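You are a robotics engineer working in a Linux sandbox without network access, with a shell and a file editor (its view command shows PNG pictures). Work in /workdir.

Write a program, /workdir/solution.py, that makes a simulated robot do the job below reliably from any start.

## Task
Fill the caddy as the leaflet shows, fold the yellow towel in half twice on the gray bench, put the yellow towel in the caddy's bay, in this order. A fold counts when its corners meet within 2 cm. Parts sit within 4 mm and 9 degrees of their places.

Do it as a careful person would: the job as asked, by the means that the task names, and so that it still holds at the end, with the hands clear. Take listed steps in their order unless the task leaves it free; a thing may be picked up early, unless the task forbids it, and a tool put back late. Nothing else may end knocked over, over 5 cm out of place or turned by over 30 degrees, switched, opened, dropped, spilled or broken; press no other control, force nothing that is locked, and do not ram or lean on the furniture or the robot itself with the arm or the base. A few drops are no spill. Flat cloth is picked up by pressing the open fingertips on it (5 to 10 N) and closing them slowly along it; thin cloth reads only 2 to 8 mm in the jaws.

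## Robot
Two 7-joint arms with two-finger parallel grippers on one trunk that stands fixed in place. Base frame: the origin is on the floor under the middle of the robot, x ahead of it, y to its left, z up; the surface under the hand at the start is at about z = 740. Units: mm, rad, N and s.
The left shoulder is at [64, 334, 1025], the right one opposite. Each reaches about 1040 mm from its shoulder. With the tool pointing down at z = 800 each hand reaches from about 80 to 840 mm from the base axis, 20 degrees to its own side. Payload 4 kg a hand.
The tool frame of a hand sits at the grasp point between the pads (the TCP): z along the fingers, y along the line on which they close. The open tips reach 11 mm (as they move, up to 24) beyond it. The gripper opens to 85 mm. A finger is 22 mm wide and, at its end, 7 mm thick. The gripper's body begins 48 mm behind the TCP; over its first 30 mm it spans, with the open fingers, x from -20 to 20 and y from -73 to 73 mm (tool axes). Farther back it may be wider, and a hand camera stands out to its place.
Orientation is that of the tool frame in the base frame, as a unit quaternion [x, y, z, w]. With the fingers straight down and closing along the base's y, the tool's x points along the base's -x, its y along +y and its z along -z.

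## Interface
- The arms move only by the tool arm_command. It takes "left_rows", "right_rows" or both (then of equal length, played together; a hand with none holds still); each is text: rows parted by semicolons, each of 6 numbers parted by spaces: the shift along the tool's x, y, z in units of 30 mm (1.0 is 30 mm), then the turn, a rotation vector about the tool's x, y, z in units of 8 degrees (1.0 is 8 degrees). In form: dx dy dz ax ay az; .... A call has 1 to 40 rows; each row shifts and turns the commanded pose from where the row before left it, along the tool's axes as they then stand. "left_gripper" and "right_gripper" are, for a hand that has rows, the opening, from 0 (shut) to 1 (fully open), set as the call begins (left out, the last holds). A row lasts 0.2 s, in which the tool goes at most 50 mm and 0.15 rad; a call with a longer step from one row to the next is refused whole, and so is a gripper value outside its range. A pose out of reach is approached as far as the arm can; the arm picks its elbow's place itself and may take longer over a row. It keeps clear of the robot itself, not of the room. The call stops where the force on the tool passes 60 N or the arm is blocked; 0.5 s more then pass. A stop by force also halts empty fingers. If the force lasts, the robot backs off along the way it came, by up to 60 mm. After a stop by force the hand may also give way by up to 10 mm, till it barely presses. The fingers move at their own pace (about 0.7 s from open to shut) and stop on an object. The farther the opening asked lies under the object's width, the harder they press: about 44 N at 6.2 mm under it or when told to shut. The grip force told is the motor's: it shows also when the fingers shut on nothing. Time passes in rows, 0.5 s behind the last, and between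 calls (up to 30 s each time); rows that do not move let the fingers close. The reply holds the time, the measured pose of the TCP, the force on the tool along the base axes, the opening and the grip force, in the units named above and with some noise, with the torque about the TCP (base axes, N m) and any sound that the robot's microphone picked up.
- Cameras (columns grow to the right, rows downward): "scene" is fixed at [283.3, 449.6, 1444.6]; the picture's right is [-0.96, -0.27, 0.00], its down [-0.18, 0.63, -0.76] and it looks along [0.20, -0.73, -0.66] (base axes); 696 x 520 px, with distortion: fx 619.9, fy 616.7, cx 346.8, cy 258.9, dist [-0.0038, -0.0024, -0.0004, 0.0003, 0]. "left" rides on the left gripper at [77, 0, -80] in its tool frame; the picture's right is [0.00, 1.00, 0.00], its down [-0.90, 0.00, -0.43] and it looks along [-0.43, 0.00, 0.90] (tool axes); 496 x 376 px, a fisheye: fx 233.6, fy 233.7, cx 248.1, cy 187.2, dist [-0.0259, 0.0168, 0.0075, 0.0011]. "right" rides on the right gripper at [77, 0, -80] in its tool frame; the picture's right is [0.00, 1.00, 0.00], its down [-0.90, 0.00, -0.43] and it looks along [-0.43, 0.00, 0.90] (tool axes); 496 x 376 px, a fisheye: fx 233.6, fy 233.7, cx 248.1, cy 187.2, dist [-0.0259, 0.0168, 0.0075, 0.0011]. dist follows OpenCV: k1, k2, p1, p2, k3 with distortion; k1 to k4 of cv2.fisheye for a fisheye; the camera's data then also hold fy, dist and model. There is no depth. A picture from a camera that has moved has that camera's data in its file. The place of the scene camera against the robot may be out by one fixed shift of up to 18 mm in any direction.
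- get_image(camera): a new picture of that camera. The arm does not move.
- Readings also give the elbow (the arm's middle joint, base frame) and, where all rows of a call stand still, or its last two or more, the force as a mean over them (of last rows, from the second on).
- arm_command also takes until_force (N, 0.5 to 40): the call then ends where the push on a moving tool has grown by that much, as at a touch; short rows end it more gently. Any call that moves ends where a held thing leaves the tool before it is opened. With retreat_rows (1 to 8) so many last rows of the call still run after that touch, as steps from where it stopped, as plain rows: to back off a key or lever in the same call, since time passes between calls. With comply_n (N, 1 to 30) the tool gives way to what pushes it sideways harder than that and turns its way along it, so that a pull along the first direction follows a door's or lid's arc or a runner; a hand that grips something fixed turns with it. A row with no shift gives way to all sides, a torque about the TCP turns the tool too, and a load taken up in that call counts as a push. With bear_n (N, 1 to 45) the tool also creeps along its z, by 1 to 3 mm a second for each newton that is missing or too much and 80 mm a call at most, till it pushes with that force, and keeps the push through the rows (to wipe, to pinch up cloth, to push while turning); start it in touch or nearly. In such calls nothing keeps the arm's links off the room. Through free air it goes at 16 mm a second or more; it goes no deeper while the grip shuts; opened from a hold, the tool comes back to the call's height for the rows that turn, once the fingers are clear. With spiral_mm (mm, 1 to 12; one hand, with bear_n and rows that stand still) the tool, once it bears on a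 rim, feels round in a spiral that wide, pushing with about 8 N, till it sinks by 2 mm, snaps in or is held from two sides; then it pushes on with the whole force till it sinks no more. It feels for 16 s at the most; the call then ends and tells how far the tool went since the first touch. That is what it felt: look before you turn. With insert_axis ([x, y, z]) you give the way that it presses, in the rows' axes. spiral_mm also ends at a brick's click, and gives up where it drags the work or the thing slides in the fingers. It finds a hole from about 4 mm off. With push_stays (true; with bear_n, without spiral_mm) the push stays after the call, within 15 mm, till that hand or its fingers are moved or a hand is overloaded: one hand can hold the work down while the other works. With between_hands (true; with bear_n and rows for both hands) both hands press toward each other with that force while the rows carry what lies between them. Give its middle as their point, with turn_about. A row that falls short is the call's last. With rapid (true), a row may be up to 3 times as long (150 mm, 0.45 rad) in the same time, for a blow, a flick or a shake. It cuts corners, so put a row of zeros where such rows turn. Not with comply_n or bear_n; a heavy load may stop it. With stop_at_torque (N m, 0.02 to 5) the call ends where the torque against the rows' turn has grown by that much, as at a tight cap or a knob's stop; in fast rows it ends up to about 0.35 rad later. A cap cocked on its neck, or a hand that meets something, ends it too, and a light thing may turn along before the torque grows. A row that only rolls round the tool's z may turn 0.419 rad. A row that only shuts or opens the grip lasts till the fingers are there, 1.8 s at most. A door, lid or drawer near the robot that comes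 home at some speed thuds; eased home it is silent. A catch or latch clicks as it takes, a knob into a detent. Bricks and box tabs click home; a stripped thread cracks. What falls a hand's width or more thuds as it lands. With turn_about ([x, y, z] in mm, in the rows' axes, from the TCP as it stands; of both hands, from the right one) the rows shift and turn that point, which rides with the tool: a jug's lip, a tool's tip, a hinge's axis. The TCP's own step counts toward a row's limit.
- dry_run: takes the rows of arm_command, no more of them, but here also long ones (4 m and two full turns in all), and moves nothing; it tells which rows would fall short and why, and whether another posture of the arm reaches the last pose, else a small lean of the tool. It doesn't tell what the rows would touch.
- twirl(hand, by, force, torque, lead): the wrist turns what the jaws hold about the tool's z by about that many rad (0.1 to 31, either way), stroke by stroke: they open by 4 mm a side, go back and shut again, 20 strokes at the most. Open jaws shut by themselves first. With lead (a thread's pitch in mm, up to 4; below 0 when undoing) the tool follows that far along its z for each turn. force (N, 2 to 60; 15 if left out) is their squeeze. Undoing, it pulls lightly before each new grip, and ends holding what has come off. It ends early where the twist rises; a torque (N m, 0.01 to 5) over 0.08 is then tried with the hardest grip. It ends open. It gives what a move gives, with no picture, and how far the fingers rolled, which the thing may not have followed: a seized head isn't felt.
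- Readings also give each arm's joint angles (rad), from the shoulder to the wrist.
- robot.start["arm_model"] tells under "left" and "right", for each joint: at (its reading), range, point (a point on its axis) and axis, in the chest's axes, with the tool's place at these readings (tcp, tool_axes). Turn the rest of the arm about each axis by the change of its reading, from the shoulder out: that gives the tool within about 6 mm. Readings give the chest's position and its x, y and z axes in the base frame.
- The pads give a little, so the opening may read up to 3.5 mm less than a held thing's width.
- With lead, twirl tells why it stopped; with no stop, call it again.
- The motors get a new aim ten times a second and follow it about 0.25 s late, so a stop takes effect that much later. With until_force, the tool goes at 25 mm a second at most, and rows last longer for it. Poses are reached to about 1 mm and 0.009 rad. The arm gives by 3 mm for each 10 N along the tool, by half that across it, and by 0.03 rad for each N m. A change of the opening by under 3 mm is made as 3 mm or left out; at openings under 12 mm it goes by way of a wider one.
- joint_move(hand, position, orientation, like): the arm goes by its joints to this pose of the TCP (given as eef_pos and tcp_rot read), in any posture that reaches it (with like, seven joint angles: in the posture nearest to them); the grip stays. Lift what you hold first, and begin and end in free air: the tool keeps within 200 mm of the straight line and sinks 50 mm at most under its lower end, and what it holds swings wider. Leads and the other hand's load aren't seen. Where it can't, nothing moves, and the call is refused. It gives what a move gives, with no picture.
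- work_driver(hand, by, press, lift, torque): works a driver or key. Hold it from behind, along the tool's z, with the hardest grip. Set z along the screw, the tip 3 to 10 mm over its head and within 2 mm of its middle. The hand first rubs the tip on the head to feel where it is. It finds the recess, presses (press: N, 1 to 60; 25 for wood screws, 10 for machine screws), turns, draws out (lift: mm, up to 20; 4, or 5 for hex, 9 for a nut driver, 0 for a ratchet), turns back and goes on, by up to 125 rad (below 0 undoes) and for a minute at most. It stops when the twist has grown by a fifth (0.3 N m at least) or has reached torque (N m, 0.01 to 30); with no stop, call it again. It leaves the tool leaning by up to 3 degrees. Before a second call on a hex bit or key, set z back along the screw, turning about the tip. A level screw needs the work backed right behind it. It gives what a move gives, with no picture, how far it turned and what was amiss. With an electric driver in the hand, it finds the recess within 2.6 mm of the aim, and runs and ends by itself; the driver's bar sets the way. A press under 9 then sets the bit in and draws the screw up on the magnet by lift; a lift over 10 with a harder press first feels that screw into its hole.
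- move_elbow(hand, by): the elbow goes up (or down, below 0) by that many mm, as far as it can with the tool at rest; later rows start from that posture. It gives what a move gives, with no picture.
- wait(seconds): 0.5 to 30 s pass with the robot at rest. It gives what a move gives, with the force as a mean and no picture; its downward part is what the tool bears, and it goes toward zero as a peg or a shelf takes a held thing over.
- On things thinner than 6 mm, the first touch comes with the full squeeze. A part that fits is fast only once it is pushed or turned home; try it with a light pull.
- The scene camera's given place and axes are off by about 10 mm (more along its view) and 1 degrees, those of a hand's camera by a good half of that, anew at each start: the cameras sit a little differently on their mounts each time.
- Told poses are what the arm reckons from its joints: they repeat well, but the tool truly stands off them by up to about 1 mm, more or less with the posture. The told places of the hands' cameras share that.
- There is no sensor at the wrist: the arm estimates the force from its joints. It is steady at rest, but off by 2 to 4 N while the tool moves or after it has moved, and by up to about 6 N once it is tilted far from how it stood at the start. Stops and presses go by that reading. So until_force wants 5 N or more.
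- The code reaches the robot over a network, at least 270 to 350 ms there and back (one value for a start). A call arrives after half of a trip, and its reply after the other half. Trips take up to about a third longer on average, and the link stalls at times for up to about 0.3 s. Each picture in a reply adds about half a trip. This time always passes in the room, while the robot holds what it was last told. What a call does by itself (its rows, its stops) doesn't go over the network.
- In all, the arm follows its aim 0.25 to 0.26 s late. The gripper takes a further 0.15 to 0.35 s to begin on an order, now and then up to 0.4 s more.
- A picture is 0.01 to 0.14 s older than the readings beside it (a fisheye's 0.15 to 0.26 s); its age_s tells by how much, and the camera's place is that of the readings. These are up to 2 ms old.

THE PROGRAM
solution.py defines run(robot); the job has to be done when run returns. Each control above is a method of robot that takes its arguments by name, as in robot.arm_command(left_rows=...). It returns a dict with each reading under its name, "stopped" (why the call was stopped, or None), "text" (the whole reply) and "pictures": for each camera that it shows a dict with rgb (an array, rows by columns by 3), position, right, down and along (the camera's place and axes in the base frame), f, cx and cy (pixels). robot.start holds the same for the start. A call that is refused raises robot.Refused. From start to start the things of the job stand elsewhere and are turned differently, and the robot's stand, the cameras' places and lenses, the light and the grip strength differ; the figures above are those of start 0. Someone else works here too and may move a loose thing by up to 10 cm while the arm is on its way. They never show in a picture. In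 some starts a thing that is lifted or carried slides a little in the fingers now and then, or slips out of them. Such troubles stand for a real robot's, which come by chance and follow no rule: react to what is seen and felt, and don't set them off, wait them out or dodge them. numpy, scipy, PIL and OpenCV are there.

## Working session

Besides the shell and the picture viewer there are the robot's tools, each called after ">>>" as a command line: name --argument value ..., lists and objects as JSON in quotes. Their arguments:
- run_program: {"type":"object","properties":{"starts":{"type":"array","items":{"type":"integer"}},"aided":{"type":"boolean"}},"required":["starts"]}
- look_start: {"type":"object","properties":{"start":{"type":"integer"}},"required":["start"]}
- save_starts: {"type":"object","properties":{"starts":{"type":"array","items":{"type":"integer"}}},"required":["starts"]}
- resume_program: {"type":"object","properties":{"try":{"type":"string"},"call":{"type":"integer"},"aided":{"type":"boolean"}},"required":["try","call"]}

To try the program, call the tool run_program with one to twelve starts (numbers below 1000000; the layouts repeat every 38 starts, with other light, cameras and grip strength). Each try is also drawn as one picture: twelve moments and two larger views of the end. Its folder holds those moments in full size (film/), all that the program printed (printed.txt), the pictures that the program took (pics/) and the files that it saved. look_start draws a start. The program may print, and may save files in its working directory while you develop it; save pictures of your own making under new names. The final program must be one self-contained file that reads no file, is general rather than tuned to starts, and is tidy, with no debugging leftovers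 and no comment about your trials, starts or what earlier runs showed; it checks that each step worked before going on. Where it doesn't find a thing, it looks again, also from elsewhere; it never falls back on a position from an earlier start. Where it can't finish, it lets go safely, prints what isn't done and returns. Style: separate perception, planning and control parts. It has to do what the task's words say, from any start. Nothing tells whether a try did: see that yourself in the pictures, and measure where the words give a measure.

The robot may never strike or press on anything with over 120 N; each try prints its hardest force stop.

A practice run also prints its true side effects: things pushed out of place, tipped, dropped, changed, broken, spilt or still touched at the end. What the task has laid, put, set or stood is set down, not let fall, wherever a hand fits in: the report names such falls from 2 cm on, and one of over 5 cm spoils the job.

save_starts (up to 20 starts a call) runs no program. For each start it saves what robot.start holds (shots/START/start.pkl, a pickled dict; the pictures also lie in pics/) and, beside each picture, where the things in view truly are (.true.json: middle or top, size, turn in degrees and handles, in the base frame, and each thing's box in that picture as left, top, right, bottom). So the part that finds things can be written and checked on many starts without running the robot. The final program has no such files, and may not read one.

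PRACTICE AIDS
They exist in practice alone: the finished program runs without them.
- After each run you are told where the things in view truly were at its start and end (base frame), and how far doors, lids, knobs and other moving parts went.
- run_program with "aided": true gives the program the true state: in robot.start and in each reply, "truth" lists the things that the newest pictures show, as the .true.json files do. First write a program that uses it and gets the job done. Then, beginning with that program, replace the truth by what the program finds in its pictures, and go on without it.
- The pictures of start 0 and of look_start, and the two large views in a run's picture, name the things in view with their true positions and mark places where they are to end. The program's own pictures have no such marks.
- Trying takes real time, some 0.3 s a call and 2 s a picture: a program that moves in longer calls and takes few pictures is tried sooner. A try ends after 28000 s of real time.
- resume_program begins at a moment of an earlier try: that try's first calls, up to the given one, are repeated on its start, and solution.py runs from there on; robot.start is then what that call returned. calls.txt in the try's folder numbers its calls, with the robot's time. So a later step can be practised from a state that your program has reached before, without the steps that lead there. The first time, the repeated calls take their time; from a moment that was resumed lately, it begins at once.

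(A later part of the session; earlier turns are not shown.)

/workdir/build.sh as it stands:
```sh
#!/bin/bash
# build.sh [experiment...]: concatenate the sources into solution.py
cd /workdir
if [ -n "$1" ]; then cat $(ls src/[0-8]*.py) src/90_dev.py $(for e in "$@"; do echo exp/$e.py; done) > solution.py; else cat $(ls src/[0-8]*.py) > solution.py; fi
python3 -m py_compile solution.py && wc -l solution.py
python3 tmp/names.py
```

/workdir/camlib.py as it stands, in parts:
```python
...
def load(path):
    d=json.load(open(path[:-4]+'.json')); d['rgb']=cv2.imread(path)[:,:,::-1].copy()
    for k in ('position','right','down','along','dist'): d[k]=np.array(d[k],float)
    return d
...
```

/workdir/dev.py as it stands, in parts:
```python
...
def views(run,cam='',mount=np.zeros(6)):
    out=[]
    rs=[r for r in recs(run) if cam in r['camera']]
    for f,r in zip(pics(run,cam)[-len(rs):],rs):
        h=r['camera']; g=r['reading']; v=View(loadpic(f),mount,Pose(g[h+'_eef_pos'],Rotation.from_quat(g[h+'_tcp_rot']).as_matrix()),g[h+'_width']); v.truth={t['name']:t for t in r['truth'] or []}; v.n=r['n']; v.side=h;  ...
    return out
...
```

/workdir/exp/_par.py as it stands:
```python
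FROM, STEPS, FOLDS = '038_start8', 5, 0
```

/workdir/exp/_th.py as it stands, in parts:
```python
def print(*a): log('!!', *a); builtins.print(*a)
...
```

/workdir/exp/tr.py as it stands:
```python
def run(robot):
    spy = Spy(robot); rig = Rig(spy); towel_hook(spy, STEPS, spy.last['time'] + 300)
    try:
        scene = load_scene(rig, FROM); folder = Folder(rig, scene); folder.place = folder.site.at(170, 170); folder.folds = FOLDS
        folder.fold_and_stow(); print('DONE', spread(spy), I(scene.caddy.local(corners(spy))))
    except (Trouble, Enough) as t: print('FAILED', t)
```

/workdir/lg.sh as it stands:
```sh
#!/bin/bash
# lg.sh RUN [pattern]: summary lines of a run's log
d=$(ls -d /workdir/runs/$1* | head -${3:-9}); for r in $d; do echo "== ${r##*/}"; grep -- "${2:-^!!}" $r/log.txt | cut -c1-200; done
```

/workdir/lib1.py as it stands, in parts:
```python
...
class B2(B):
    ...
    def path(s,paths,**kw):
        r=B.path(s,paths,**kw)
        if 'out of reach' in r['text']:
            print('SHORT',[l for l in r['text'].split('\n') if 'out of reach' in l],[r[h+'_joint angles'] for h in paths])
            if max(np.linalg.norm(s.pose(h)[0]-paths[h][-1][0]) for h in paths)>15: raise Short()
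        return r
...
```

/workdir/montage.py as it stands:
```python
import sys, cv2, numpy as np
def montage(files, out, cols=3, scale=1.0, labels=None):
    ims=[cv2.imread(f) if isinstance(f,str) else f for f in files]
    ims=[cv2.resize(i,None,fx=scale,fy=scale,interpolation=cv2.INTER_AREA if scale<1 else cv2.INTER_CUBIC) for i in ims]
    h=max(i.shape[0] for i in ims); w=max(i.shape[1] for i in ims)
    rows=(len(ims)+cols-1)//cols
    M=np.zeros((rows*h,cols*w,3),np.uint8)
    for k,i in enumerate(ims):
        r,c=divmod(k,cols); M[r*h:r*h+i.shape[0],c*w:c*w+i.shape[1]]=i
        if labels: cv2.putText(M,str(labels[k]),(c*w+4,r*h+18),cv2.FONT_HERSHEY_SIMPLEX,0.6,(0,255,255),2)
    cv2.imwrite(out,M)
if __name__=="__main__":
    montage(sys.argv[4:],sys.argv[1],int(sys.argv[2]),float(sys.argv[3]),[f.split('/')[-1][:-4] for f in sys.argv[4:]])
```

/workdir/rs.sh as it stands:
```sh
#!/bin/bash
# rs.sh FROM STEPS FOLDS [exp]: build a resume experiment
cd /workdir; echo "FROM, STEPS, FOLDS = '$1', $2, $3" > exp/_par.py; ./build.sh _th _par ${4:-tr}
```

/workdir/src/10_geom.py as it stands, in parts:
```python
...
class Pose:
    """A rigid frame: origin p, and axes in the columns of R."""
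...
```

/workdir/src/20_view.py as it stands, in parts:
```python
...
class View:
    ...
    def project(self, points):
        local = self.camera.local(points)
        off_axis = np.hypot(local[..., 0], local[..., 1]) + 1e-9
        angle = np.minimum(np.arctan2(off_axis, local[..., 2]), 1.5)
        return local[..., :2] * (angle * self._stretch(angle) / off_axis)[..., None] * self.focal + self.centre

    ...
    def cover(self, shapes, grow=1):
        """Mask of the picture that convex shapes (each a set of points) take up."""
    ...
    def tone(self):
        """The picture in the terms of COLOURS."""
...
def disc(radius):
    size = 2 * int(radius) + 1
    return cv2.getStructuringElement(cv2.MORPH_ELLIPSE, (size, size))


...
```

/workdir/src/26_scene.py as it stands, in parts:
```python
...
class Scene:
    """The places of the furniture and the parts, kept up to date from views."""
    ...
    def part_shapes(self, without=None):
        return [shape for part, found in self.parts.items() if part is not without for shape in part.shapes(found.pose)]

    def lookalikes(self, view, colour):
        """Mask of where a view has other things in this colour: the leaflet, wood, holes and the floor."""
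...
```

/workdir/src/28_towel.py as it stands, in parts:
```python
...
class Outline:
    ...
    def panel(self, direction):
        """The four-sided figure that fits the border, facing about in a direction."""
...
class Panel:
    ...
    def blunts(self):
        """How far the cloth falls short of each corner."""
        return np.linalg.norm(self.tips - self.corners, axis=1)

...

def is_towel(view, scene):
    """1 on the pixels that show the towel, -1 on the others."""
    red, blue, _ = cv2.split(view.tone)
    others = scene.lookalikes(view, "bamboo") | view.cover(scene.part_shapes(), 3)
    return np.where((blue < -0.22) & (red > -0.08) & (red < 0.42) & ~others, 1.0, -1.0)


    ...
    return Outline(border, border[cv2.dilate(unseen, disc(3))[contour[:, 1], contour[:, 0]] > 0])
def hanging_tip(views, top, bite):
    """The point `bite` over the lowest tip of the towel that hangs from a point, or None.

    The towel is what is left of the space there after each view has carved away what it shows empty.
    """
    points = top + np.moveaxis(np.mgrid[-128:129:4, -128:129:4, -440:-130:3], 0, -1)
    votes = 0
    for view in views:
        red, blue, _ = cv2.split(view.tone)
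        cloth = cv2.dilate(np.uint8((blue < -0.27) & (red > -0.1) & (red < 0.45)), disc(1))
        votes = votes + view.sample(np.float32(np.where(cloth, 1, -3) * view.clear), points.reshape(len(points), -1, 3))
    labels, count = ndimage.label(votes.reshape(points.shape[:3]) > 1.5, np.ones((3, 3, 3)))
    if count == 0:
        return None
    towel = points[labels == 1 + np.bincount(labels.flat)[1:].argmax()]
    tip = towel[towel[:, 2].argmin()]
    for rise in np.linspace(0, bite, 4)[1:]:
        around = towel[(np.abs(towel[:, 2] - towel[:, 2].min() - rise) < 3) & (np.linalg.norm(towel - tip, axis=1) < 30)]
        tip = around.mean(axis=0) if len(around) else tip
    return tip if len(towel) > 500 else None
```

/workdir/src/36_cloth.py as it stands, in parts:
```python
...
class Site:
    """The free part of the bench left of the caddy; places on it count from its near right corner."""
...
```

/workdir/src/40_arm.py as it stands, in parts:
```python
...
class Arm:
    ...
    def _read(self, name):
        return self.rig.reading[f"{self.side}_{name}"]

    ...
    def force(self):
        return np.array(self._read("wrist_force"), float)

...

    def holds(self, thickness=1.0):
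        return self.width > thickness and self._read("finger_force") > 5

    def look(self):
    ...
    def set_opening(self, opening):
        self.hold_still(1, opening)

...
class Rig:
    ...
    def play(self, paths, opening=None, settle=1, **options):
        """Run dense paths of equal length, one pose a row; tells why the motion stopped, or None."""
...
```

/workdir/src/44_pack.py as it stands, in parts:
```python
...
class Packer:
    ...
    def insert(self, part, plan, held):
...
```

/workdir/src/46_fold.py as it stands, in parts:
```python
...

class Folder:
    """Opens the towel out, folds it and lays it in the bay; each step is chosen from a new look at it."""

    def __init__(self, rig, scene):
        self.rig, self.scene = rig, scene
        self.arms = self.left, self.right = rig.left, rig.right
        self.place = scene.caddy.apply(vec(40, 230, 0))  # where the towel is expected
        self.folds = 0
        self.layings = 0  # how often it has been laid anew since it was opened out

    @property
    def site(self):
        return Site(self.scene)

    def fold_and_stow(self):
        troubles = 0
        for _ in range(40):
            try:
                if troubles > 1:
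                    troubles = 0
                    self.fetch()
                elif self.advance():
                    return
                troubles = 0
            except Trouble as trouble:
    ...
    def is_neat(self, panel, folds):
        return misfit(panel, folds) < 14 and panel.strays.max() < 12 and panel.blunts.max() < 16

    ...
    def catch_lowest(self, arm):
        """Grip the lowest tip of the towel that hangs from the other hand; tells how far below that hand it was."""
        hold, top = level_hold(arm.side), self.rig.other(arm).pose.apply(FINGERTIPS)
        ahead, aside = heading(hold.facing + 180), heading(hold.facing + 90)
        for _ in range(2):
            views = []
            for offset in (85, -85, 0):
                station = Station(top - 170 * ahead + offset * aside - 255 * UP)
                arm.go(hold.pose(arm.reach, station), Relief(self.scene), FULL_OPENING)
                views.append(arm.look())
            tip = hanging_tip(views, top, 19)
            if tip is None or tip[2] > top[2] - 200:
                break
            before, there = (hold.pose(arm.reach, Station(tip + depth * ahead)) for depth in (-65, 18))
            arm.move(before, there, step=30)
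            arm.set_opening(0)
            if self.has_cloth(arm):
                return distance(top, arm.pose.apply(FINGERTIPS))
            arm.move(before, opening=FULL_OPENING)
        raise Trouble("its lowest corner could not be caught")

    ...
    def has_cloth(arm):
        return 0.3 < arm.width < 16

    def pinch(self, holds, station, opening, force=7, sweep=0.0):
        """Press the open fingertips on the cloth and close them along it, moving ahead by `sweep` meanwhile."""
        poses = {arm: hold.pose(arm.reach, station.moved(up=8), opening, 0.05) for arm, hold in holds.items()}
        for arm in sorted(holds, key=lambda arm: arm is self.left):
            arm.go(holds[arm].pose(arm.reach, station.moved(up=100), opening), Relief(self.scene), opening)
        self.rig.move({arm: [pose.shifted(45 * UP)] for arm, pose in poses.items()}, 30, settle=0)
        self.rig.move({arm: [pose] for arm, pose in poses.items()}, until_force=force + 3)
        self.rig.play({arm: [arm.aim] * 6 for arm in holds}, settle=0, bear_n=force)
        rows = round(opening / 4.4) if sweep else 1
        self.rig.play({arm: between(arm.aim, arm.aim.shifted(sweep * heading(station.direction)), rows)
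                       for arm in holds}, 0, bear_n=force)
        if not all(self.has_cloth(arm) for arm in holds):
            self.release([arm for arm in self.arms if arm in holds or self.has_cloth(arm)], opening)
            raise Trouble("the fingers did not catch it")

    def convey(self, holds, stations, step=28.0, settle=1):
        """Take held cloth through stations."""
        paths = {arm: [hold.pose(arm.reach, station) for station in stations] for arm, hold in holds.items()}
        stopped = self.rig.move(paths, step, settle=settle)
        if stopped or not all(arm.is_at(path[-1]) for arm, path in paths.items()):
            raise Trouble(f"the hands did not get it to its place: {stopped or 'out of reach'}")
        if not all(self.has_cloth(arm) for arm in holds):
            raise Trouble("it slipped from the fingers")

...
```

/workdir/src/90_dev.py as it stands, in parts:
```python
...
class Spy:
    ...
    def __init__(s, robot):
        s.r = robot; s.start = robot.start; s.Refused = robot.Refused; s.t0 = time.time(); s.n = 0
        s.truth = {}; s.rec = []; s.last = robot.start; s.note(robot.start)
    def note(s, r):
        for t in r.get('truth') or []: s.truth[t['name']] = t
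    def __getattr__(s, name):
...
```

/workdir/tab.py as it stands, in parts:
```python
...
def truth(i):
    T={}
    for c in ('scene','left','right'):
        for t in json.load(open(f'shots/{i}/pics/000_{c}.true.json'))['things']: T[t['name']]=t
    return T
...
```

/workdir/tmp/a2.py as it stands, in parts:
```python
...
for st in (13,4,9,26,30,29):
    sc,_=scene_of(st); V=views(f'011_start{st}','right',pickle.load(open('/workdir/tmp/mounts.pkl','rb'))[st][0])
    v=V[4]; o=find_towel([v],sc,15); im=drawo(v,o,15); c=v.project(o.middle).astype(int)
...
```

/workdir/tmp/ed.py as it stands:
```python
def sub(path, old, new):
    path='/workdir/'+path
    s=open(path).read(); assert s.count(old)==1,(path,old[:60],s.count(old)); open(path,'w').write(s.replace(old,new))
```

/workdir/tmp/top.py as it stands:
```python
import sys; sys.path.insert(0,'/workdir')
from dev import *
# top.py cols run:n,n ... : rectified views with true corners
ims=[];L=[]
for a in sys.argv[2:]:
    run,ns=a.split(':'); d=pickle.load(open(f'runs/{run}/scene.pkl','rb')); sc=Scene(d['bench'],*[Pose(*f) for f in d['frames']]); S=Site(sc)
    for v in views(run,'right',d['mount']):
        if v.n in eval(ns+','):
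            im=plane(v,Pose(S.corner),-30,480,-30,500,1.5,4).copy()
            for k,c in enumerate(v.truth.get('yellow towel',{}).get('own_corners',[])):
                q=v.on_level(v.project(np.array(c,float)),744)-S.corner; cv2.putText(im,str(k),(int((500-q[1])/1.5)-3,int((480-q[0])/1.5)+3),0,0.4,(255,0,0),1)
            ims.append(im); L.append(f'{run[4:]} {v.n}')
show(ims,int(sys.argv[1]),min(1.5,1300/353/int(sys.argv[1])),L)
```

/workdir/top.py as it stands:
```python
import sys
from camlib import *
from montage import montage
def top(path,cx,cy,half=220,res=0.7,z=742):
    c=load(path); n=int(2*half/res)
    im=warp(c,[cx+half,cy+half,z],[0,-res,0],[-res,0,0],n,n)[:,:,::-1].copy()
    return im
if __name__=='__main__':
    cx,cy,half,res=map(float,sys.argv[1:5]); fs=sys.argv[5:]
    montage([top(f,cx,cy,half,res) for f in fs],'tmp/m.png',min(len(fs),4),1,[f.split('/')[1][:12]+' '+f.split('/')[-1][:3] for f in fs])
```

```bash
cd /workdir; cat > tmp/e1.py <<'EOF'
import sys; sys.path.insert(0,'/workdir/tmp')
from ed import sub
F='src/46_fold.py'; A='src/40_arm.py'
sub(A,'''    def holds(self, thickness=1.0):
        return self.width > thickness and self._read("finger_force") > 5
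''','''    @property
    def grip_force(self):
        return float(self._read("finger_force"))

    def holds(self):
        return self.width > 1 and self.grip_force > 5
''')
sub(F,'''                       for arm in holds}, 0, bear_n=force)
        if not all''','''                       for arm in holds}, NEARLY_SHUT, bear_n=force)
        self.squeeze(list(holds))
        if not all''')
sub(F,'''            arm.set_opening(0)
            if self.has_cloth(arm):''','''            arm.set_opening(NEARLY_SHUT)
            self.squeeze([arm])
            if self.has_cloth(arm):''')
sub(F,'''    def convey(self, holds''','''    def squeeze(self, arms):
        """Shut nearly shut fingers, over again where the cloth has yielded and left them without force."""
        for opening in (0, NEARLY_SHUT, 0, NEARLY_SHUT, 0):
            self.rig.play({arm: [arm.aim] for arm in arms}, opening, 0)
            arms = [arm for arm in arms if opening or arm.grip_force < 15]
            if not arms:
                return

    def convey(self, holds''')
sub(F,'''class Folder:''','''NEARLY_SHUT = 4.5


class Folder:''')
sub(F,'panel.strays.max() < 12 and panel.blunts.max() < 16','panel.strays.max() < 20 and panel.blunts.max() < 30')
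EOF
python3 tmp/e1.py; grep -n "holds(" src/*.py; ./rs.sh 038_start8 5 0; head -3 runs/039_start8/calls.txt; wc -l runs/039_start8/calls.txt
```

```text
src/40_arm.py:42:    def holds(self):
src/44_pack.py:54:        if part not in self.scene.parts and arm.holds():
src/44_pack.py:96:        if not arm.holds():
src/44_pack.py:137:            if not arm.holds():
2655 solution.py
1 5.5 s arm_command
2 11.6 s arm_command
3 11.9 s get_image
153 runs/039_start8/calls.txt
```

>>> resume_program --try "038_start8" --call 81 --aided true

```text
start 8: the program ran to its end; ended at 501 s after 121 calls; force stops 0; side effects: none; picture: runs/040_start8/film.png
truly, at the start (base frame, mm): green caddy middle [664.0, -323.0, 755.0], turned -96.0 degrees; bamboo rib middle [702.0, -582.0, 776.0], turned -95.0 degrees; blue rib middle [745.0, -586.0, 776.0], turned -95.0 degrees; red rib middle [659.0, -579.0, 776.0], turned -95.0 degrees; slip jar middle [617.0, -509.0, 774.0], turned -156.0 degrees; texture roller middle [545.0, -725.0, 773.0], turned 30.0 degrees; round stamp middle [440.0, -435.0, 766.0], turned -101.0 degrees; square stamp middle [445.0, -612.0, 775.0], turned -180.0 degrees; slip brush middle [473.0, -524.0, 819.0], turned -95.0 degrees; yellow towel middle [696.0, -34.0, 759.0], its own corners [[652.0, -42.0, 741.0], [618.0, 41.0, 757.0], [743.0, -54.0, 768.0], [746.0, -127.0, 741.0]], 24% lying open; gray bench top [785.0, -270.0, 740.0], turned -90.0 degrees; caddy's bay top [719.0, -329.0, 746.0], turned -96.0 degrees; drying board middle [604.0, -574.0, 754.0], turned -95.0 degrees
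truly, at the end (base frame, mm): green caddy middle [664.0, -323.0, 755.0], turned -96.0 degrees; bamboo rib middle [702.0, -582.0, 776.0], turned -95.0 degrees; blue rib middle [745.0, -586.0, 776.0], turned -95.0 degrees; red rib middle [659.0, -579.0, 776.0], turned -95.0 degrees; slip jar middle [617.0, -509.0, 774.0], turned -156.0 degrees; texture roller middle [545.0, -725.0, 773.0], turned 30.0 degrees; round stamp middle [440.0, -435.0, 766.0], turned -101.0 degrees; square stamp middle [445.0, -612.0, 775.0], turned -180.0 degrees; slip brush middle [473.0, -524.0, 819.0], turned -95.0 degrees; yellow towel middle [598.0, 51.0, 743.0], its own corners [[425.0, 19.0, 748.0], [431.0, 60.0, 744.0], [725.0, 178.0, 741.0], [695.0, 180.0, 742.0]], 53% lying open; gray bench top [785.0, -270.0, 740.0], turned -90.0 degrees; caddy's bay top [719.0, -329.0, 746.0], turned -96.0 degrees
towel: the fingers did not catch it
FAILED
```

```bash
cd /workdir; ./lg.sh 040; grep -n "gripper': 0.0" runs/040*/log.txt | sed 's/F\[[^]]*\]//g; s/q\[[^]]*\]//g' | cut -c1-170
```

```text
== 040_start8
!!   panel#2 f0 [610,60] 6 L [314.  290.2] W [290.6 295. ] stray [2,2,4,3] blunt [2,3,2,6] C [[158,147,1],[141,-130,12],[-143,-146,8],[-159,147,2]] [278,284,293,317]
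!! STEP lay_anew #2 t196.5
!! towel: the fingers did not catch it
!!   look#21 area 0.82 cut 0 C [[356,295,1],[372,18,12],[87,-24,6],[46,262,2]]
!! STEP lay_anew #21 t241.9
!!   pinch l w2.5 at[63,252] corner 10 r w2.5 at[102,-13] corner 8
!!   look#37 area 0.59 cut 0 C [[55,296,1],[77,17,1],[324,12,3],[322,303,7]]
!! STEP open_out #37 t285.3
!!   pinch r w2.5 at[83,30] corner 7
!!   tip [1,37,-330] true [-10,50,-348]
!!   caught l w2.5 L331 corner3 [1,-3,34] z [1199,1382,1127,1062]
!!   tip [15,-41,-328] true [11,-33,-341]
!!   caught r w2.5 L329 corner1 [18,8,8] z [1166,1051,1183,1393]
!!   look#78 area 0.49 cut 28 C [[115,173,1],[330,1,4],[129,207,1],[286,387,1]]
!!   pinch r w2.1 at[136,178] corner 16
!!   panel#93 f0 [587,85] -10 L [250.  309.3] W [272.6 325. ] stray [11,7,8,9] blunt [2,11,10,10] C [[158,-133,4],[-130,-155,12],[-134,157,1],[77,148,4]] [211,288,293,312]
!! STEP lay_anew #93 t430.6
!!   pinch l w1.5 at[99,317] corner 13 r w1.5 at[50,38] corner 14
!!   panel#107 f0 [577,97] -4 L [288.8 291.7] W [304.2 314.9] stray [5,2,3,4] blunt [1,3,2,3] C [[-144,-156,7],[149,-149,1],[135,152,25],[-144,159,2]] [280,293,302,316]
!! STEP fold_sheet #107 t465.0
!!   pinch l w2.5 at[194,310] corner 114 r w2.5 at[174,29] corner 118
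!!   panel#121 f1 [597,51] 26 L [333.9 311.3] W [140.5 157.8] stray [17,19,4,16] blunt [17,19,5,1] C [[-169,47,8],[-145,82,4],[171,58,1],[145,73,2]] [30,42]
!! FAILED 
10:  #8 arm_c t210.2 r25 l[448.  175.1 765.6]  w5.5/3  r[492.5 -87.8 765.5]  w5.5/3  {'bear_n': 7, 'left_gripper': 0.05, 'right_gripper': 0.05} 
11:  #9 arm_c t216.1 r44 l[448.  175.2 765.6]  w5.5/3  r[492.5 -87.8 765.5]  w5.5/2  {'left_gripper': 0.0, 'right_gripper': 0.0} 
12:  #10 arm_c t218.1 r51 l[447.9 175.1 765.8]  w4.0/0  r[492.9 -87.7 765.7]  w4.0/0  {'left_gripper': 0.05, 'right_gripper': 0.05} 
13:  #11 arm_c t219.5 r56 l[447.8 175.1 765.9]  w0.0/22  r[492.7 -87.8 765.8]  w1.5/27  {'left_gripper': 0.0, 'right_gripper': 0.0} 
32:  #27 arm_c t256.6 r106 l[456.1 179.9 765.8]  w3.2/3  r[494.6 -84.8 765.5]  w4.8/0  {'bear_n': 7, 'left_gripper': 0.05, 'right_gripper': 0.05} 
33:  #28 arm_c t262.5 r127 l[456.1 179.9 765.8]  w3.2/2  r[495.  -84.9 765.7]  w2.5/26  {'left_gripper': 0.0, 'right_gripper': 0.0} 
34:  #29 arm_c t264.4 r133 l[455.9 179.8 765.9]  w4.0/0  {'left_gripper': 0.05} 
35:  #30 arm_c t265.9 r138 l[455.8 179.8 766.1]  w2.5/27  {'left_gripper': 0.0} 
50:  #42 arm_c t299.8 r214 r[476.5 -42.2 765.8]  w5.1/3  {'bear_n': 7, 'right_gripper': 0.05} 
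51:  #43 arm_c t305.6 r237 r[476.5 -42.2 765.8]  w5.1/3  {'right_gripper': 0.0} 
52:  #44 arm_c t308.0 r247 r[476.8 -42.4 766.6]  w4.8/0  {'right_gripper': 0.05} 
53:  #45 arm_c t309.4 r252 r[476.8 -42.4 766.7]  w2.5/27  {'right_gripper': 0.0} 
65:  #55 arm_c t331.4 r334 l[ 519.4   90.6 1066.3]  w4.8/5  {'left_gripper': 0.05} 
66:  #56 arm_c t337.3 r356 l[ 519.4   90.6 1066.3]  w4.8/4  {'left_gripper': 0.0} 
67:  #57 arm_c t338.3 r360 l[ 519.4   90.6 1066.3]  w4.8/5  {'left_gripper': 0.05} 
68:  #58 arm_c t339.6 r365 l[ 519.3   90.5 1066.3]  w2.5/27  {'left_gripper': 0.0} 
81:  #69 arm_c t360.9 r438 r[ 533.6    1.4 1069.6]  w2.9/7  {'right_gripper': 0.05} 
82:  #70 arm_c t366.7 r454 r[ 533.6    1.4 1069.6]  w2.9/6  {'right_gripper': 0.0} 
83:  #71 arm_c t368.3 r458 r[ 533.6    1.4 1069.6]  w4.0/0  {'right_gripper': 0.05} 
84:  #72 arm_c t369.7 r462 r[ 533.6    1.4 1069.6]  w2.5/27  {'right_gripper': 0.0} 
97:  #83 arm_c t400.2 r584 r[529.5 106.2 765.7]  w8.7/14  {'bear_n': 7, 'right_gripper': 0.05} 
98:  #84 arm_c t406.0 r613 r[529.4 106.3 765.9]  w8.7/13  {'right_gripper': 0.0} 
99:  #85 arm_c t408.6 r622 r[529.5 106.7 768.6]  w4.0/0  {'right_gripper': 0.05} 
100:  #86 arm_c t410.0 r628 r[529.6 106.8 768.8]  w2.1/28  {'right_gripper': 0.0} 
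116:  #99 arm_c t444.9 r737 l[491.5 245.  765.7]  w3.6/1  r[442.9 -34.  765.2]  w4.8/3  {'bear_n': 7, 'left_gripper': 0.05, 'right_gripper': 0.05} 
117:  #100 arm_c t446.4 r744 l[491.7 245.1 765.6]  w1.5/27  r[443.  -33.6 765.1]  w1.5/27  {'left_gripper': 0.0, 'right_gripper': 0.0} 
133:  #113 arm_c t480.1 r838 l[587.6 237.7 766.1]  w5.1/2  r[567.2 -42.5 765.8]  w4.0/0  {'bear_n': 7, 'left_gripper': 0.05, 'right_gripper': 0.05} 
134:  #114 arm_c t481.6 r843 l[587.6 237.5 766.1]  w2.5/27  r[567.5 -42.7 765.8]  w2.5/27  {'left_gripper': 0.0, 'right_gripper': 0.0} 
```

```bash
cd /workdir; python3 tmp/top.py 3 040_start8:21,37,78,93,107,121
```

```text
(no output)
```

View /workdir/tmp/m.png

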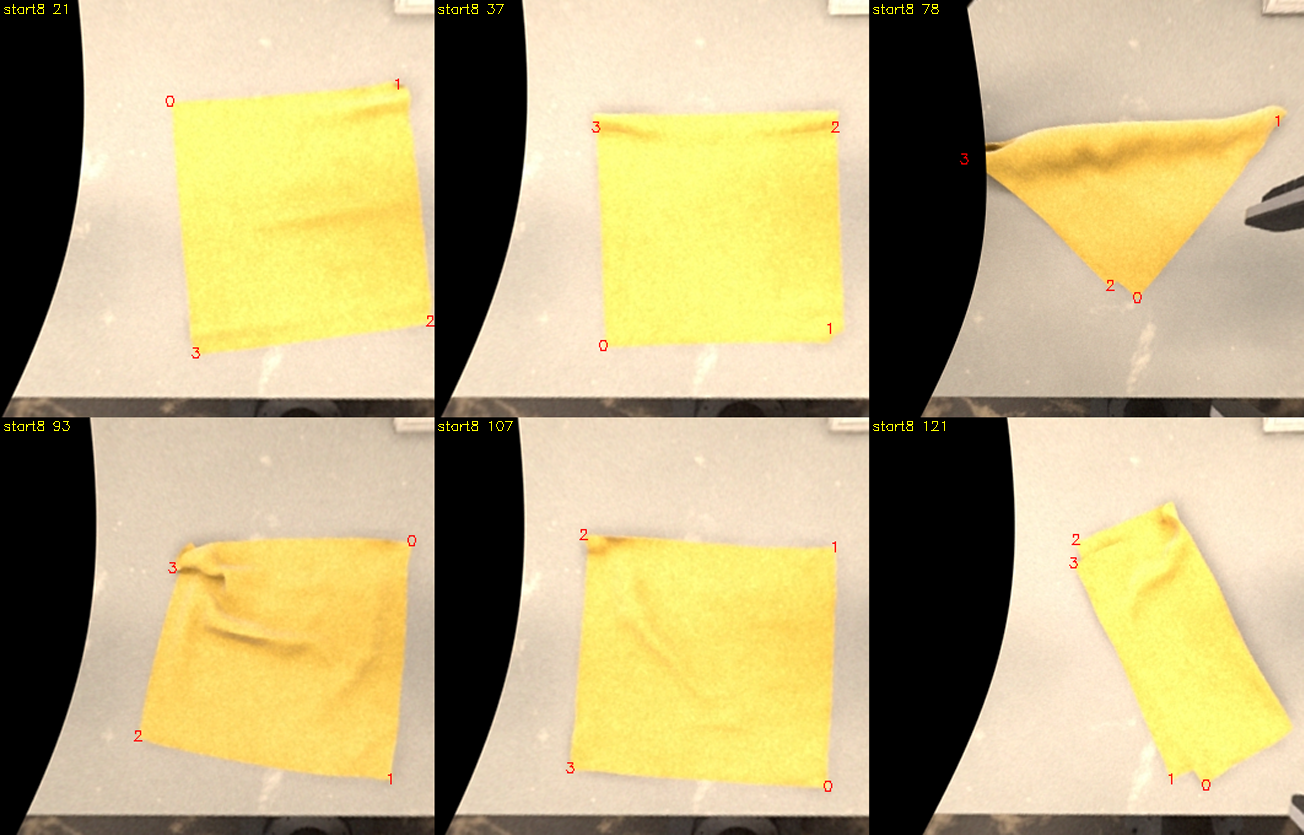

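```bash
cd /workdir; grep -n "def tone" -A22 src/20_view.py; grep -n "def clear" -B2 -A14 src/20_view.py; grep -n "def blend" -A16 src/20_view.py; cat > tmp/a.py <<'EOF'
import sys; sys.path.insert(0,'/workdir')
from dev import *
run='040_start8'; d=pickle.load(open(f'runs/038_start8/scene.pkl','rb')); sc=Scene(d['bench'],*[Pose(*f) for f in d['frames']]); S=Site(sc)
for v in views(run,'right',d['mount']):
    if v.n in (37,107,93):
        C=np.array(v.truth['yellow towel']['own_corners'],float); m=C.mean(0)
        P=np.array([m+(c-m)*s for c in C for s in (0.1,0.5,0.8,1.3)]); P[:,2]=742
        q=v.project(P).round().astype(int)
        print(v.n); print(np.c_[v.rgb[q[:,1],q[:,0]],100*v.tone[q[:,1],q[:,0]]].round().astype(int).tolist())
EOF
python3 tmp/a.py
```

```text
94:    def tone(self):
95-        """The picture in the terms of COLOURS."""
96-        if self._tone is None:
97-            red, green, blue = cv2.split(cv2.GaussianBlur(self.rgb, (0, 0), 0.7) + 6)
98-            light = (red + green + blue) / 3
99-            tone = np.log(cv2.merge([red / green, blue / green, light]))
100-            gray = (self.clear > 0) & (light > 80) & (np.maximum(red, green) < 255)
101-            usual = vec(0.07, -0.13, np.log(170))
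102-            for spread in (0.2, 0.08, 0.05):
103-                gray &= np.abs(tone[..., :2] - usual[:2]).max(axis=-1) < spread
104-                if gray.sum() > 200:
105-                    usual = np.median(tone[gray], axis=0)
106-            self._tone = tone - usual.astype(np.float32)
107-        return self._tone
108-
109-    @property
110-    def slopes(self):
111-        """The picture's gradients along its columns and rows."""
112-        if self._slopes is None:
113-            self._slopes = np.gradient(cv2.GaussianBlur(self.rgb, (0, 0), 0.9), axis=(1, 0))
114-        return self._slopes
115-
116-    def fit(self, colour):
74-
75-    @property
76:    def clear(self):
77-        """1 where the picture shows the room, 0 on the hand and outside the lens."""
78-        if self._clear is None:
79-            rows, columns = np.indices(self.rgb.shape[:2])
80-            lens = np.hypot(columns - self.centre[0], rows - self.centre[1]) < 1.04 * self.focal[0]
81-            hand = self.cover([self.tool.apply(box_corners(*box)) for box in hand_boxes(self.opening)[:9]],
82-                              self._margin)
83-            self._clear = (lens & ~hand).astype(np.float32)
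84-        return self._clear
85-
86-    @property
87-    def ground(self):
88-        """For each pixel, where its ray meets the bench's level."""
89-        if self._ground is None:
90-            self._ground = self.on_level(np.dstack(np.indices(self.rgb.shape[:2])[::-1]), BENCH_Z)
166:    def blend(self, views, images, z):
167-        """The mean of one image for each view, laid on the level z, over the views that see each cell."""
168-        points, total, weight = self.points(z), 0.0, 1e-3
169-        for view, image in zip(views, images):
170-            pixels = view.project(points)
171-            steep = np.clip(unit(view.camera.p - points)[..., 2], 0, 1) ** 3
172-            total = total + steep * sample(np.float32(image * view.clear), pixels)
173-            weight = weight + steep * sample(view.clear, pixels)
174-        return (total / weight).astype(np.float32)
175-
176-    def evidence(self, views, colour, z):
177-        return self.blend(views, [view.evidence(colour, BACKDROP) for view in views], z)
178-
179-
37
[[255, 255, 127, -9, -56, 1], [252, 251, 122, -8, -57, 0], [254, 251, 125, -8, -55, 1], [251, 232, 206, -1, 1, 9], [255, 251, 120, -7, -59, 0], [251, 249, 116, -7, -61, -1], [255, 254, 125, -8, -57, 0], [250, 228, 203, 0, 1, 8], [254, 243, 110, -5, -62, -3], [254, 244, 111, -5, -63, -2], [254, 250, 113, -7, -63, -1], [255, 239, 215, -3, 2, 12], [255, 247, 117, -6, -60, -1], [252, 253, 127, -9, -55, 1], [255, 255, 135, -9, -50, 2], [255, 246, 214, -5, -1, 12]]
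93
[[231, 175, 73, 17, -71, -18], [252, 209, 92, 9, -65, -5], [255, 223, 111, 5, -56, 0], [220, 204, 176, -1, -1, 2], [255, 213, 98, 9, -62, -3], [251, 208, 94, 10, -63, -5], [254, 206, 97, 11, -60, -4], [222, 204, 180, 0, 0, 1], [255, 218, 102, 7, -61, -2], [253, 217, 102, 6, -59, -2], [255, 226, 112, 5, -57, 0], [213, 198, 173, -1, 0, 0], [240, 187, 83, 16, -67, -14], [245, 198, 105, 12, -50, -6], [253, 225, 126, 2, -45, 3], [232, 213, 189, 0, 1, 7]]
107
[[255, 234, 111, 0, -61, -5], [253, 237, 114, -2, -58, -4], [253, 239, 115, -3, -58, -3], [94, 77, 60, 11, -10, -98], [255, 237, 114, -2, -60, -4], [254, 229, 104, 1, -64, -7], [250, 225, 97, 1, -67, -8], [243, 222, 196, 1, 1, 4], [252, 233, 109, 0, -62, -5], [255, 231, 108, 1, -61, -6], [254, 242, 124, -4, -53, -1], [244, 223, 198, 0, 1, 6], [254, 228, 102, 2, -65, -7], [254, 236, 114, -1, -58, -4], [255, 236, 112, -1, -60, -5], [231, 210, 187, 0, 1, 0]]
```

```bash
cd /workdir; cat > tmp/e1.py <<'EOF'
import sys; sys.path.insert(0,'/workdir/tmp')
from ed import sub
F='src/46_fold.py'; T='src/28_towel.py'
sub(T,'''def is_towel(view, scene):
    """1 on the pixels that show the towel, -1 on the others."""
    red, blue, _ = cv2.split(view.tone)
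    others = scene.lookalikes(view, "bamboo") | view.cover(scene.part_shapes(), 3)
    return np.where((blue < -0.22) & (red > -0.08) & (red < 0.42) & ~others, 1.0, -1.0)
''','''def is_yellow(view, depth):
    """Mask of the pixels that are at least so deep a yellow, in glare or in shade."""
    red, blue, _ = cv2.split(view.tone)
    return (blue < -depth) & (red > -0.16) & (red < 0.44)


def is_towel(view, scene):
    """1 on the pixels that show the towel, -1 on the others."""
    others = scene.lookalikes(view, "bamboo") | view.cover(scene.part_shapes(), 3)
    return np.where(is_yellow(view, 0.22) & ~others, 1.0, -1.0)
''')
sub(T,'''        red, blue, _ = cv2.split(view.tone)
        cloth = cv2.dilate(np.uint8((blue < -0.27) & (red > -0.1) & (red < 0.45)), disc(1))
''','''        cloth = cv2.dilate(np.uint8(is_yellow(view, 0.27)), disc(1))
''')
sub(T,'''> 0])
def hanging_tip''','''> 0])


def hanging_tip''')
sub(F,'''                       for arm in holds}, NEARLY_SHUT, bear_n=force)''','''                       for arm in holds}, 0, bear_n=force)''')
sub(F,'''            arm.set_opening(NEARLY_SHUT)
''','''            arm.set_opening(0)
''')
sub(F,'''        """Shut nearly shut fingers, over again where the cloth has yielded and left them without force."""
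        for opening in (0, NEARLY_SHUT, 0, NEARLY_SHUT, 0):
            self.rig.play({arm: [arm.aim] for arm in arms}, opening, 0)
            arms = [arm for arm in arms if opening or arm.grip_force < 15]
            if not arms:
                return
''','''        """Ease and shut the fingers again where the cloth has yielded and left them without force."""
        for _ in range(2):
            slack = {arm: [arm.aim] for arm in arms if arm.grip_force < 10}
            for opening in (4.5, 0) if slack else ():
                self.rig.play(slack, opening, 0)
''')
sub(F,'''NEARLY_SHUT = 4.5


''','')
sub('src/90_dev.py','''                s.last = r
''','''                s.last = r
                if 'yellow towel' in s.truth: s.trace.append(dict(n=s.n, t=r['time'], C=np.array(s.truth['yellow towel']['own_corners'], float), **{h: (np.array(r[h + '_eef_pos']), np.array(r[h + '_tcp_rot']), r[h + '_width']) for h in ('left', 'right')})); pickle.dump(s.trace, open('trace.pkl', 'wb'))
''')
sub('src/90_dev.py','s.rec = [];','s.rec = []; s.trace = [];')
EOF
python3 tmp/e1.py; ./rs.sh 038_start8 3 0; sed -n 186,189p runs/040_start8/calls.txt; sed -n 80,82p runs/038_start7/calls.txt;  grep '^!!' runs/038_start7/log.txt | cut -c1-220 | grep -A3 '#68'
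```

```text
2658 solution.py
186 462.5 s arm_command
187 465.0 s arm_command
188 465.3 s get_image
189 467.9 s arm_command
80 199.4 s arm_command
81 199.7 s get_image
82 202.3 s arm_command
!!   look#68 area 0.88 cut 0 C [[130,348,2],[66,61,1],[376,31,9],[345,309,11]]
!! STEP lay_anew #68 t166.4
!!   pinch l w2.1 at[140,334] corner 2 r w1.5 at[81,76] corner 16
!!   panel#81 f0 [543,87] 4 L [315.4 292.4] W [291.4 292.8] stray 12 blunt 17 C [[163,142,1],[129,-135,9],[-145,-149,7],[-155,146,3]] [274,280,295,318]
!! STEP lay_anew #81 t199.4
```

```bash
cd /workdir; sed -i "s/load_scene(rig, FROM)/load_scene(rig, f'{FROM}_start{START}')/" exp/tr.py; ./rs.sh 038 3 0
```

```text
2658 solution.py
```

>>> resume_program --try "040_start8" --call 188 --aided true

```text
start 8: the program ran to its end; ended at 581 s after 41 calls; force stops 0; side effects: none; picture: runs/041_start8/film.png
truly, at the start (base frame, mm): green caddy middle [664.0, -323.0, 755.0], turned -96.0 degrees; bamboo rib middle [702.0, -582.0, 776.0], turned -95.0 degrees; blue rib middle [745.0, -586.0, 776.0], turned -95.0 degrees; red rib middle [659.0, -579.0, 776.0], turned -95.0 degrees; slip jar middle [617.0, -509.0, 774.0], turned -156.0 degrees; texture roller middle [545.0, -725.0, 773.0], turned 30.0 degrees; round stamp middle [440.0, -435.0, 766.0], turned -101.0 degrees; square stamp middle [445.0, -612.0, 775.0], turned -180.0 degrees; slip brush middle [473.0, -524.0, 819.0], turned -95.0 degrees; yellow towel middle [696.0, -34.0, 759.0], its own corners [[652.0, -42.0, 741.0], [618.0, 41.0, 757.0], [743.0, -54.0, 768.0], [746.0, -127.0, 741.0]], 24% lying open; gray bench top [785.0, -270.0, 740.0], turned -90.0 degrees; caddy's bay top [719.0, -329.0, 746.0],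 turned -96.0 degrees; drying board middle [604.0, -574.0, 754.0], turned -95.0 degrees
truly, at the end (base frame, mm): green caddy middle [664.0, -323.0, 755.0], turned -96.0 degrees; bamboo rib middle [702.0, -582.0, 776.0], turned -95.0 degrees; blue rib middle [745.0, -586.0, 776.0], turned -95.0 degrees; red rib middle [659.0, -579.0, 776.0], turned -95.0 degrees; slip jar middle [617.0, -509.0, 774.0], turned -156.0 degrees; texture roller middle [545.0, -725.0, 773.0], turned 30.0 degrees; round stamp middle [440.0, -435.0, 766.0], turned -101.0 degrees; square stamp middle [445.0, -612.0, 775.0], turned -180.0 degrees; slip brush middle [473.0, -524.0, 819.0], turned -95.0 degrees; yellow towel middle [720.0, -324.0, 755.0], its own corners [[800.0, -273.0, 761.0], [788.0, -254.0, 758.0], [797.0, -255.0, 750.0], [796.0, -272.0, 747.0]], 23% lying open; gray bench top [785.0, -270.0, 740.0], turned -90.0 degrees; caddy's bay top [719.0, -329.0, 746.0], turned -96.0 degrees; drying board middle [604.0, -574.0, 754.0], turned -95.0 degrees; throwing kit leaflet middle [956.0, -262.0, 873.0], turned -89.0 degrees
DONE 23 [[129,65,21],[115,82,18],[124,82,10],[125,65,7]]
```

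>>> resume_program --try "038_start7" --call 81 --aided true

```text
start 7: the program ran to its end; ended at 316 s after 43 calls; force stops 0; side effects: none; picture: runs/042_start7/film.png
truly, at the start (base frame, mm): green caddy middle [610.0, -217.0, 755.0], turned -84.0 degrees; bamboo rib middle [623.0, -454.0, 776.0], turned -87.0 degrees; blue rib middle [666.0, -452.0, 776.0], turned -87.0 degrees; red rib middle [580.0, -456.0, 776.0], turned -87.0 degrees; slip jar middle [785.0, -543.0, 765.0], turned -40.0 degrees; texture roller middle [496.0, -630.0, 773.0], turned 53.0 degrees; round stamp middle [565.0, -584.0, 766.0], turned 108.0 degrees; square stamp middle [616.0, -376.0, 775.0], turned -11.0 degrees; slip brush middle [388.0, -425.0, 819.0], turned -87.0 degrees; yellow towel middle [596.0, 51.0, 758.0], its own corners [[558.0, 61.0, 743.0], [508.0, 123.0, 764.0], [673.0, 19.0, 741.0], [651.0, -46.0, 748.0]], 24% lying open; gray bench top [735.0, -170.0, 740.0], turned -90.0 degrees; caddy's bay top [664.0, -211.0, 746.0], turned -84.0 degrees; drying board middle [525.0, -459.0, 754.0], turned -87.0 degrees
truly, at the end (base frame, mm): green caddy middle [610.0, -217.0, 755.0], turned -84.0 degrees; bamboo rib middle [623.0, -454.0, 776.0], turned -87.0 degrees; blue rib middle [666.0, -452.0, 776.0], turned -87.0 degrees; red rib middle [580.0, -456.0, 776.0], turned -87.0 degrees; slip jar middle [785.0, -543.0, 765.0], turned -40.0 degrees; texture roller middle [496.0, -630.0, 773.0], turned 53.0 degrees; round stamp middle [565.0, -584.0, 766.0], turned 108.0 degrees; square stamp middle [616.0, -376.0, 775.0], turned -11.0 degrees; slip brush middle [388.0, -425.0, 819.0], turned -87.0 degrees; yellow towel middle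 [504.0, 64.0, 746.0], its own corners [[450.0, 147.0, 741.0], [437.0, 131.0, 754.0], [436.0, 128.0, 744.0], [445.0, 138.0, 756.0]], 26% lying open; gray bench top [735.0, -170.0, 740.0], turned -90.0 degrees; caddy's bay top [664.0, -211.0, 746.0], turned -84.0 degrees
FAILED
```

```bash
cd /workdir; ./lg.sh 041; ./lg.sh 042; ls -l --time-style=full-iso runs/04[12]*/log.txt; tail -n2 runs/04[12]*/log.txt | cut -c1-60
```

```text
== 041_start8
!!   panel#2 f0 [576,97] -4 L [288.9 291.7] W [304.3 315. ] stray [5,2,2,4] blunt [0,2,2,3] C [[-144,-156,7],[149,-149,1],[135,152,25],[-144,159,2]] [280,293,302,316]
!! STEP fold_sheet #2 t467.0
!!   pinch l w2.9 at[192,310] corner 113 r w7.6 at[174,30] corner 123
!!   panel#15 f1 [597,44] 28 L [313.4 317. ] W [130.7 135.7] stray [3,4,3,7] blunt [5,1,2,1] C [[-150,66,20],[-155,51,12],[159,62,1],[159,64,2]] [2,17]
!! STEP fold_strip #15 t502.5
!!   pinch l w4.0 at[183,160] corner 124 r w3.6 at[228,68] corner 167
!!   panel#30 f2 [607,-13] 1 L [171.3 158.2] W [148.1 143.9] stray [9,10,6,6] blunt [3,12,2,9] C [[-75,72,14],[-88,57,9],[-79,69,3],[-56,74,1]] [37]
!! STEP stow #30 t548.6
!!   pinch r w4.4 at[222,60] corner 102
!!   panel#41 f2 [720,-322] -8 L [155.5 136.8] W [159.3 138.1] stray [9,8,16,9] blunt [11,7,0,4] C [[72,60,21],[57,77,18],[66,78,10],[68,61,7]] [23]
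!! DONE 23 [[129,65,21],[115,82,18],[124,82,10],[125,65,7]]
== 042_start7
!!   panel#2 f0 [543,87] 4 L [315.5 293.4] W [291.5 293.6] stray [3,4,12,12] blunt [4,2,4,17] C [[163,142,1],[129,-136,9],[-145,-149,7],[-155,146,3]] [274,280,295,318]
!! STEP lay_anew #2 t201.4
!!   pinch l w1.5 at[51,260] corner 13 r w2.1 at[75,-2] corner 17
!!   panel#15 f0 [550,93] 5 L [315.3 308.6] W [289.  293.3] stray [2,8,8,3] blunt [3,1,11,2] C [[-158,146,4],[-145,-147,1],[153,-150,5],[159,143,1]] [293,294,298,317]
!! STEP fold_sheet #15 t234.1
!!   pinch l w2.5 at[196,274] corner 141 r w2.5 at[222,12] corner 129
!!   panel#30 f1 [538,75] 28 L [296.4 292.1] W [156.7 153.9] stray [8,7,3,2] blunt [2,11,0,3] C [[150,77,4],[-146,68,1],[-150,46,1],[146,41,1]] [22,36]
!! STEP fold_strip #30 t274.2
!!   pinch l w4.0 at[169,177] corner 114 r w4.0 at[228,67] corner 160
!!   panel#43 f2 [502,63] -1 L [154.2 144.1] W [153.2 162.2] stray [10,9,4,4] blunt [1,15,2,5] C [[-53,83,1],[-66,67,14],[-67,64,4],[-58,74,16]] [24]
!! FAILED 
-rw-r--r-- 1 agent agent 6524 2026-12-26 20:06:43.833705041 +0000 runs/041_start8/log.txt
-rw-r--r-- 1 agent agent 7387 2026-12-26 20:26:24.853754854 +0000 runs/042_start7/log.txt
==> runs/041_start8/log.txt <==
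!!   panel#41 f2 [720,-322] -8 L [155.5 136.8] W [159.3 138.
!! DONE 23 [[129,65,21],[115,82,18],[124,82,10],[125,65,7]]

==> runs/042_start7/log.txt <==
!!   panel#43 f2 [502,63] -1 L [154.2 144.1] W [153.2 162.2]
!! FAILED 
```

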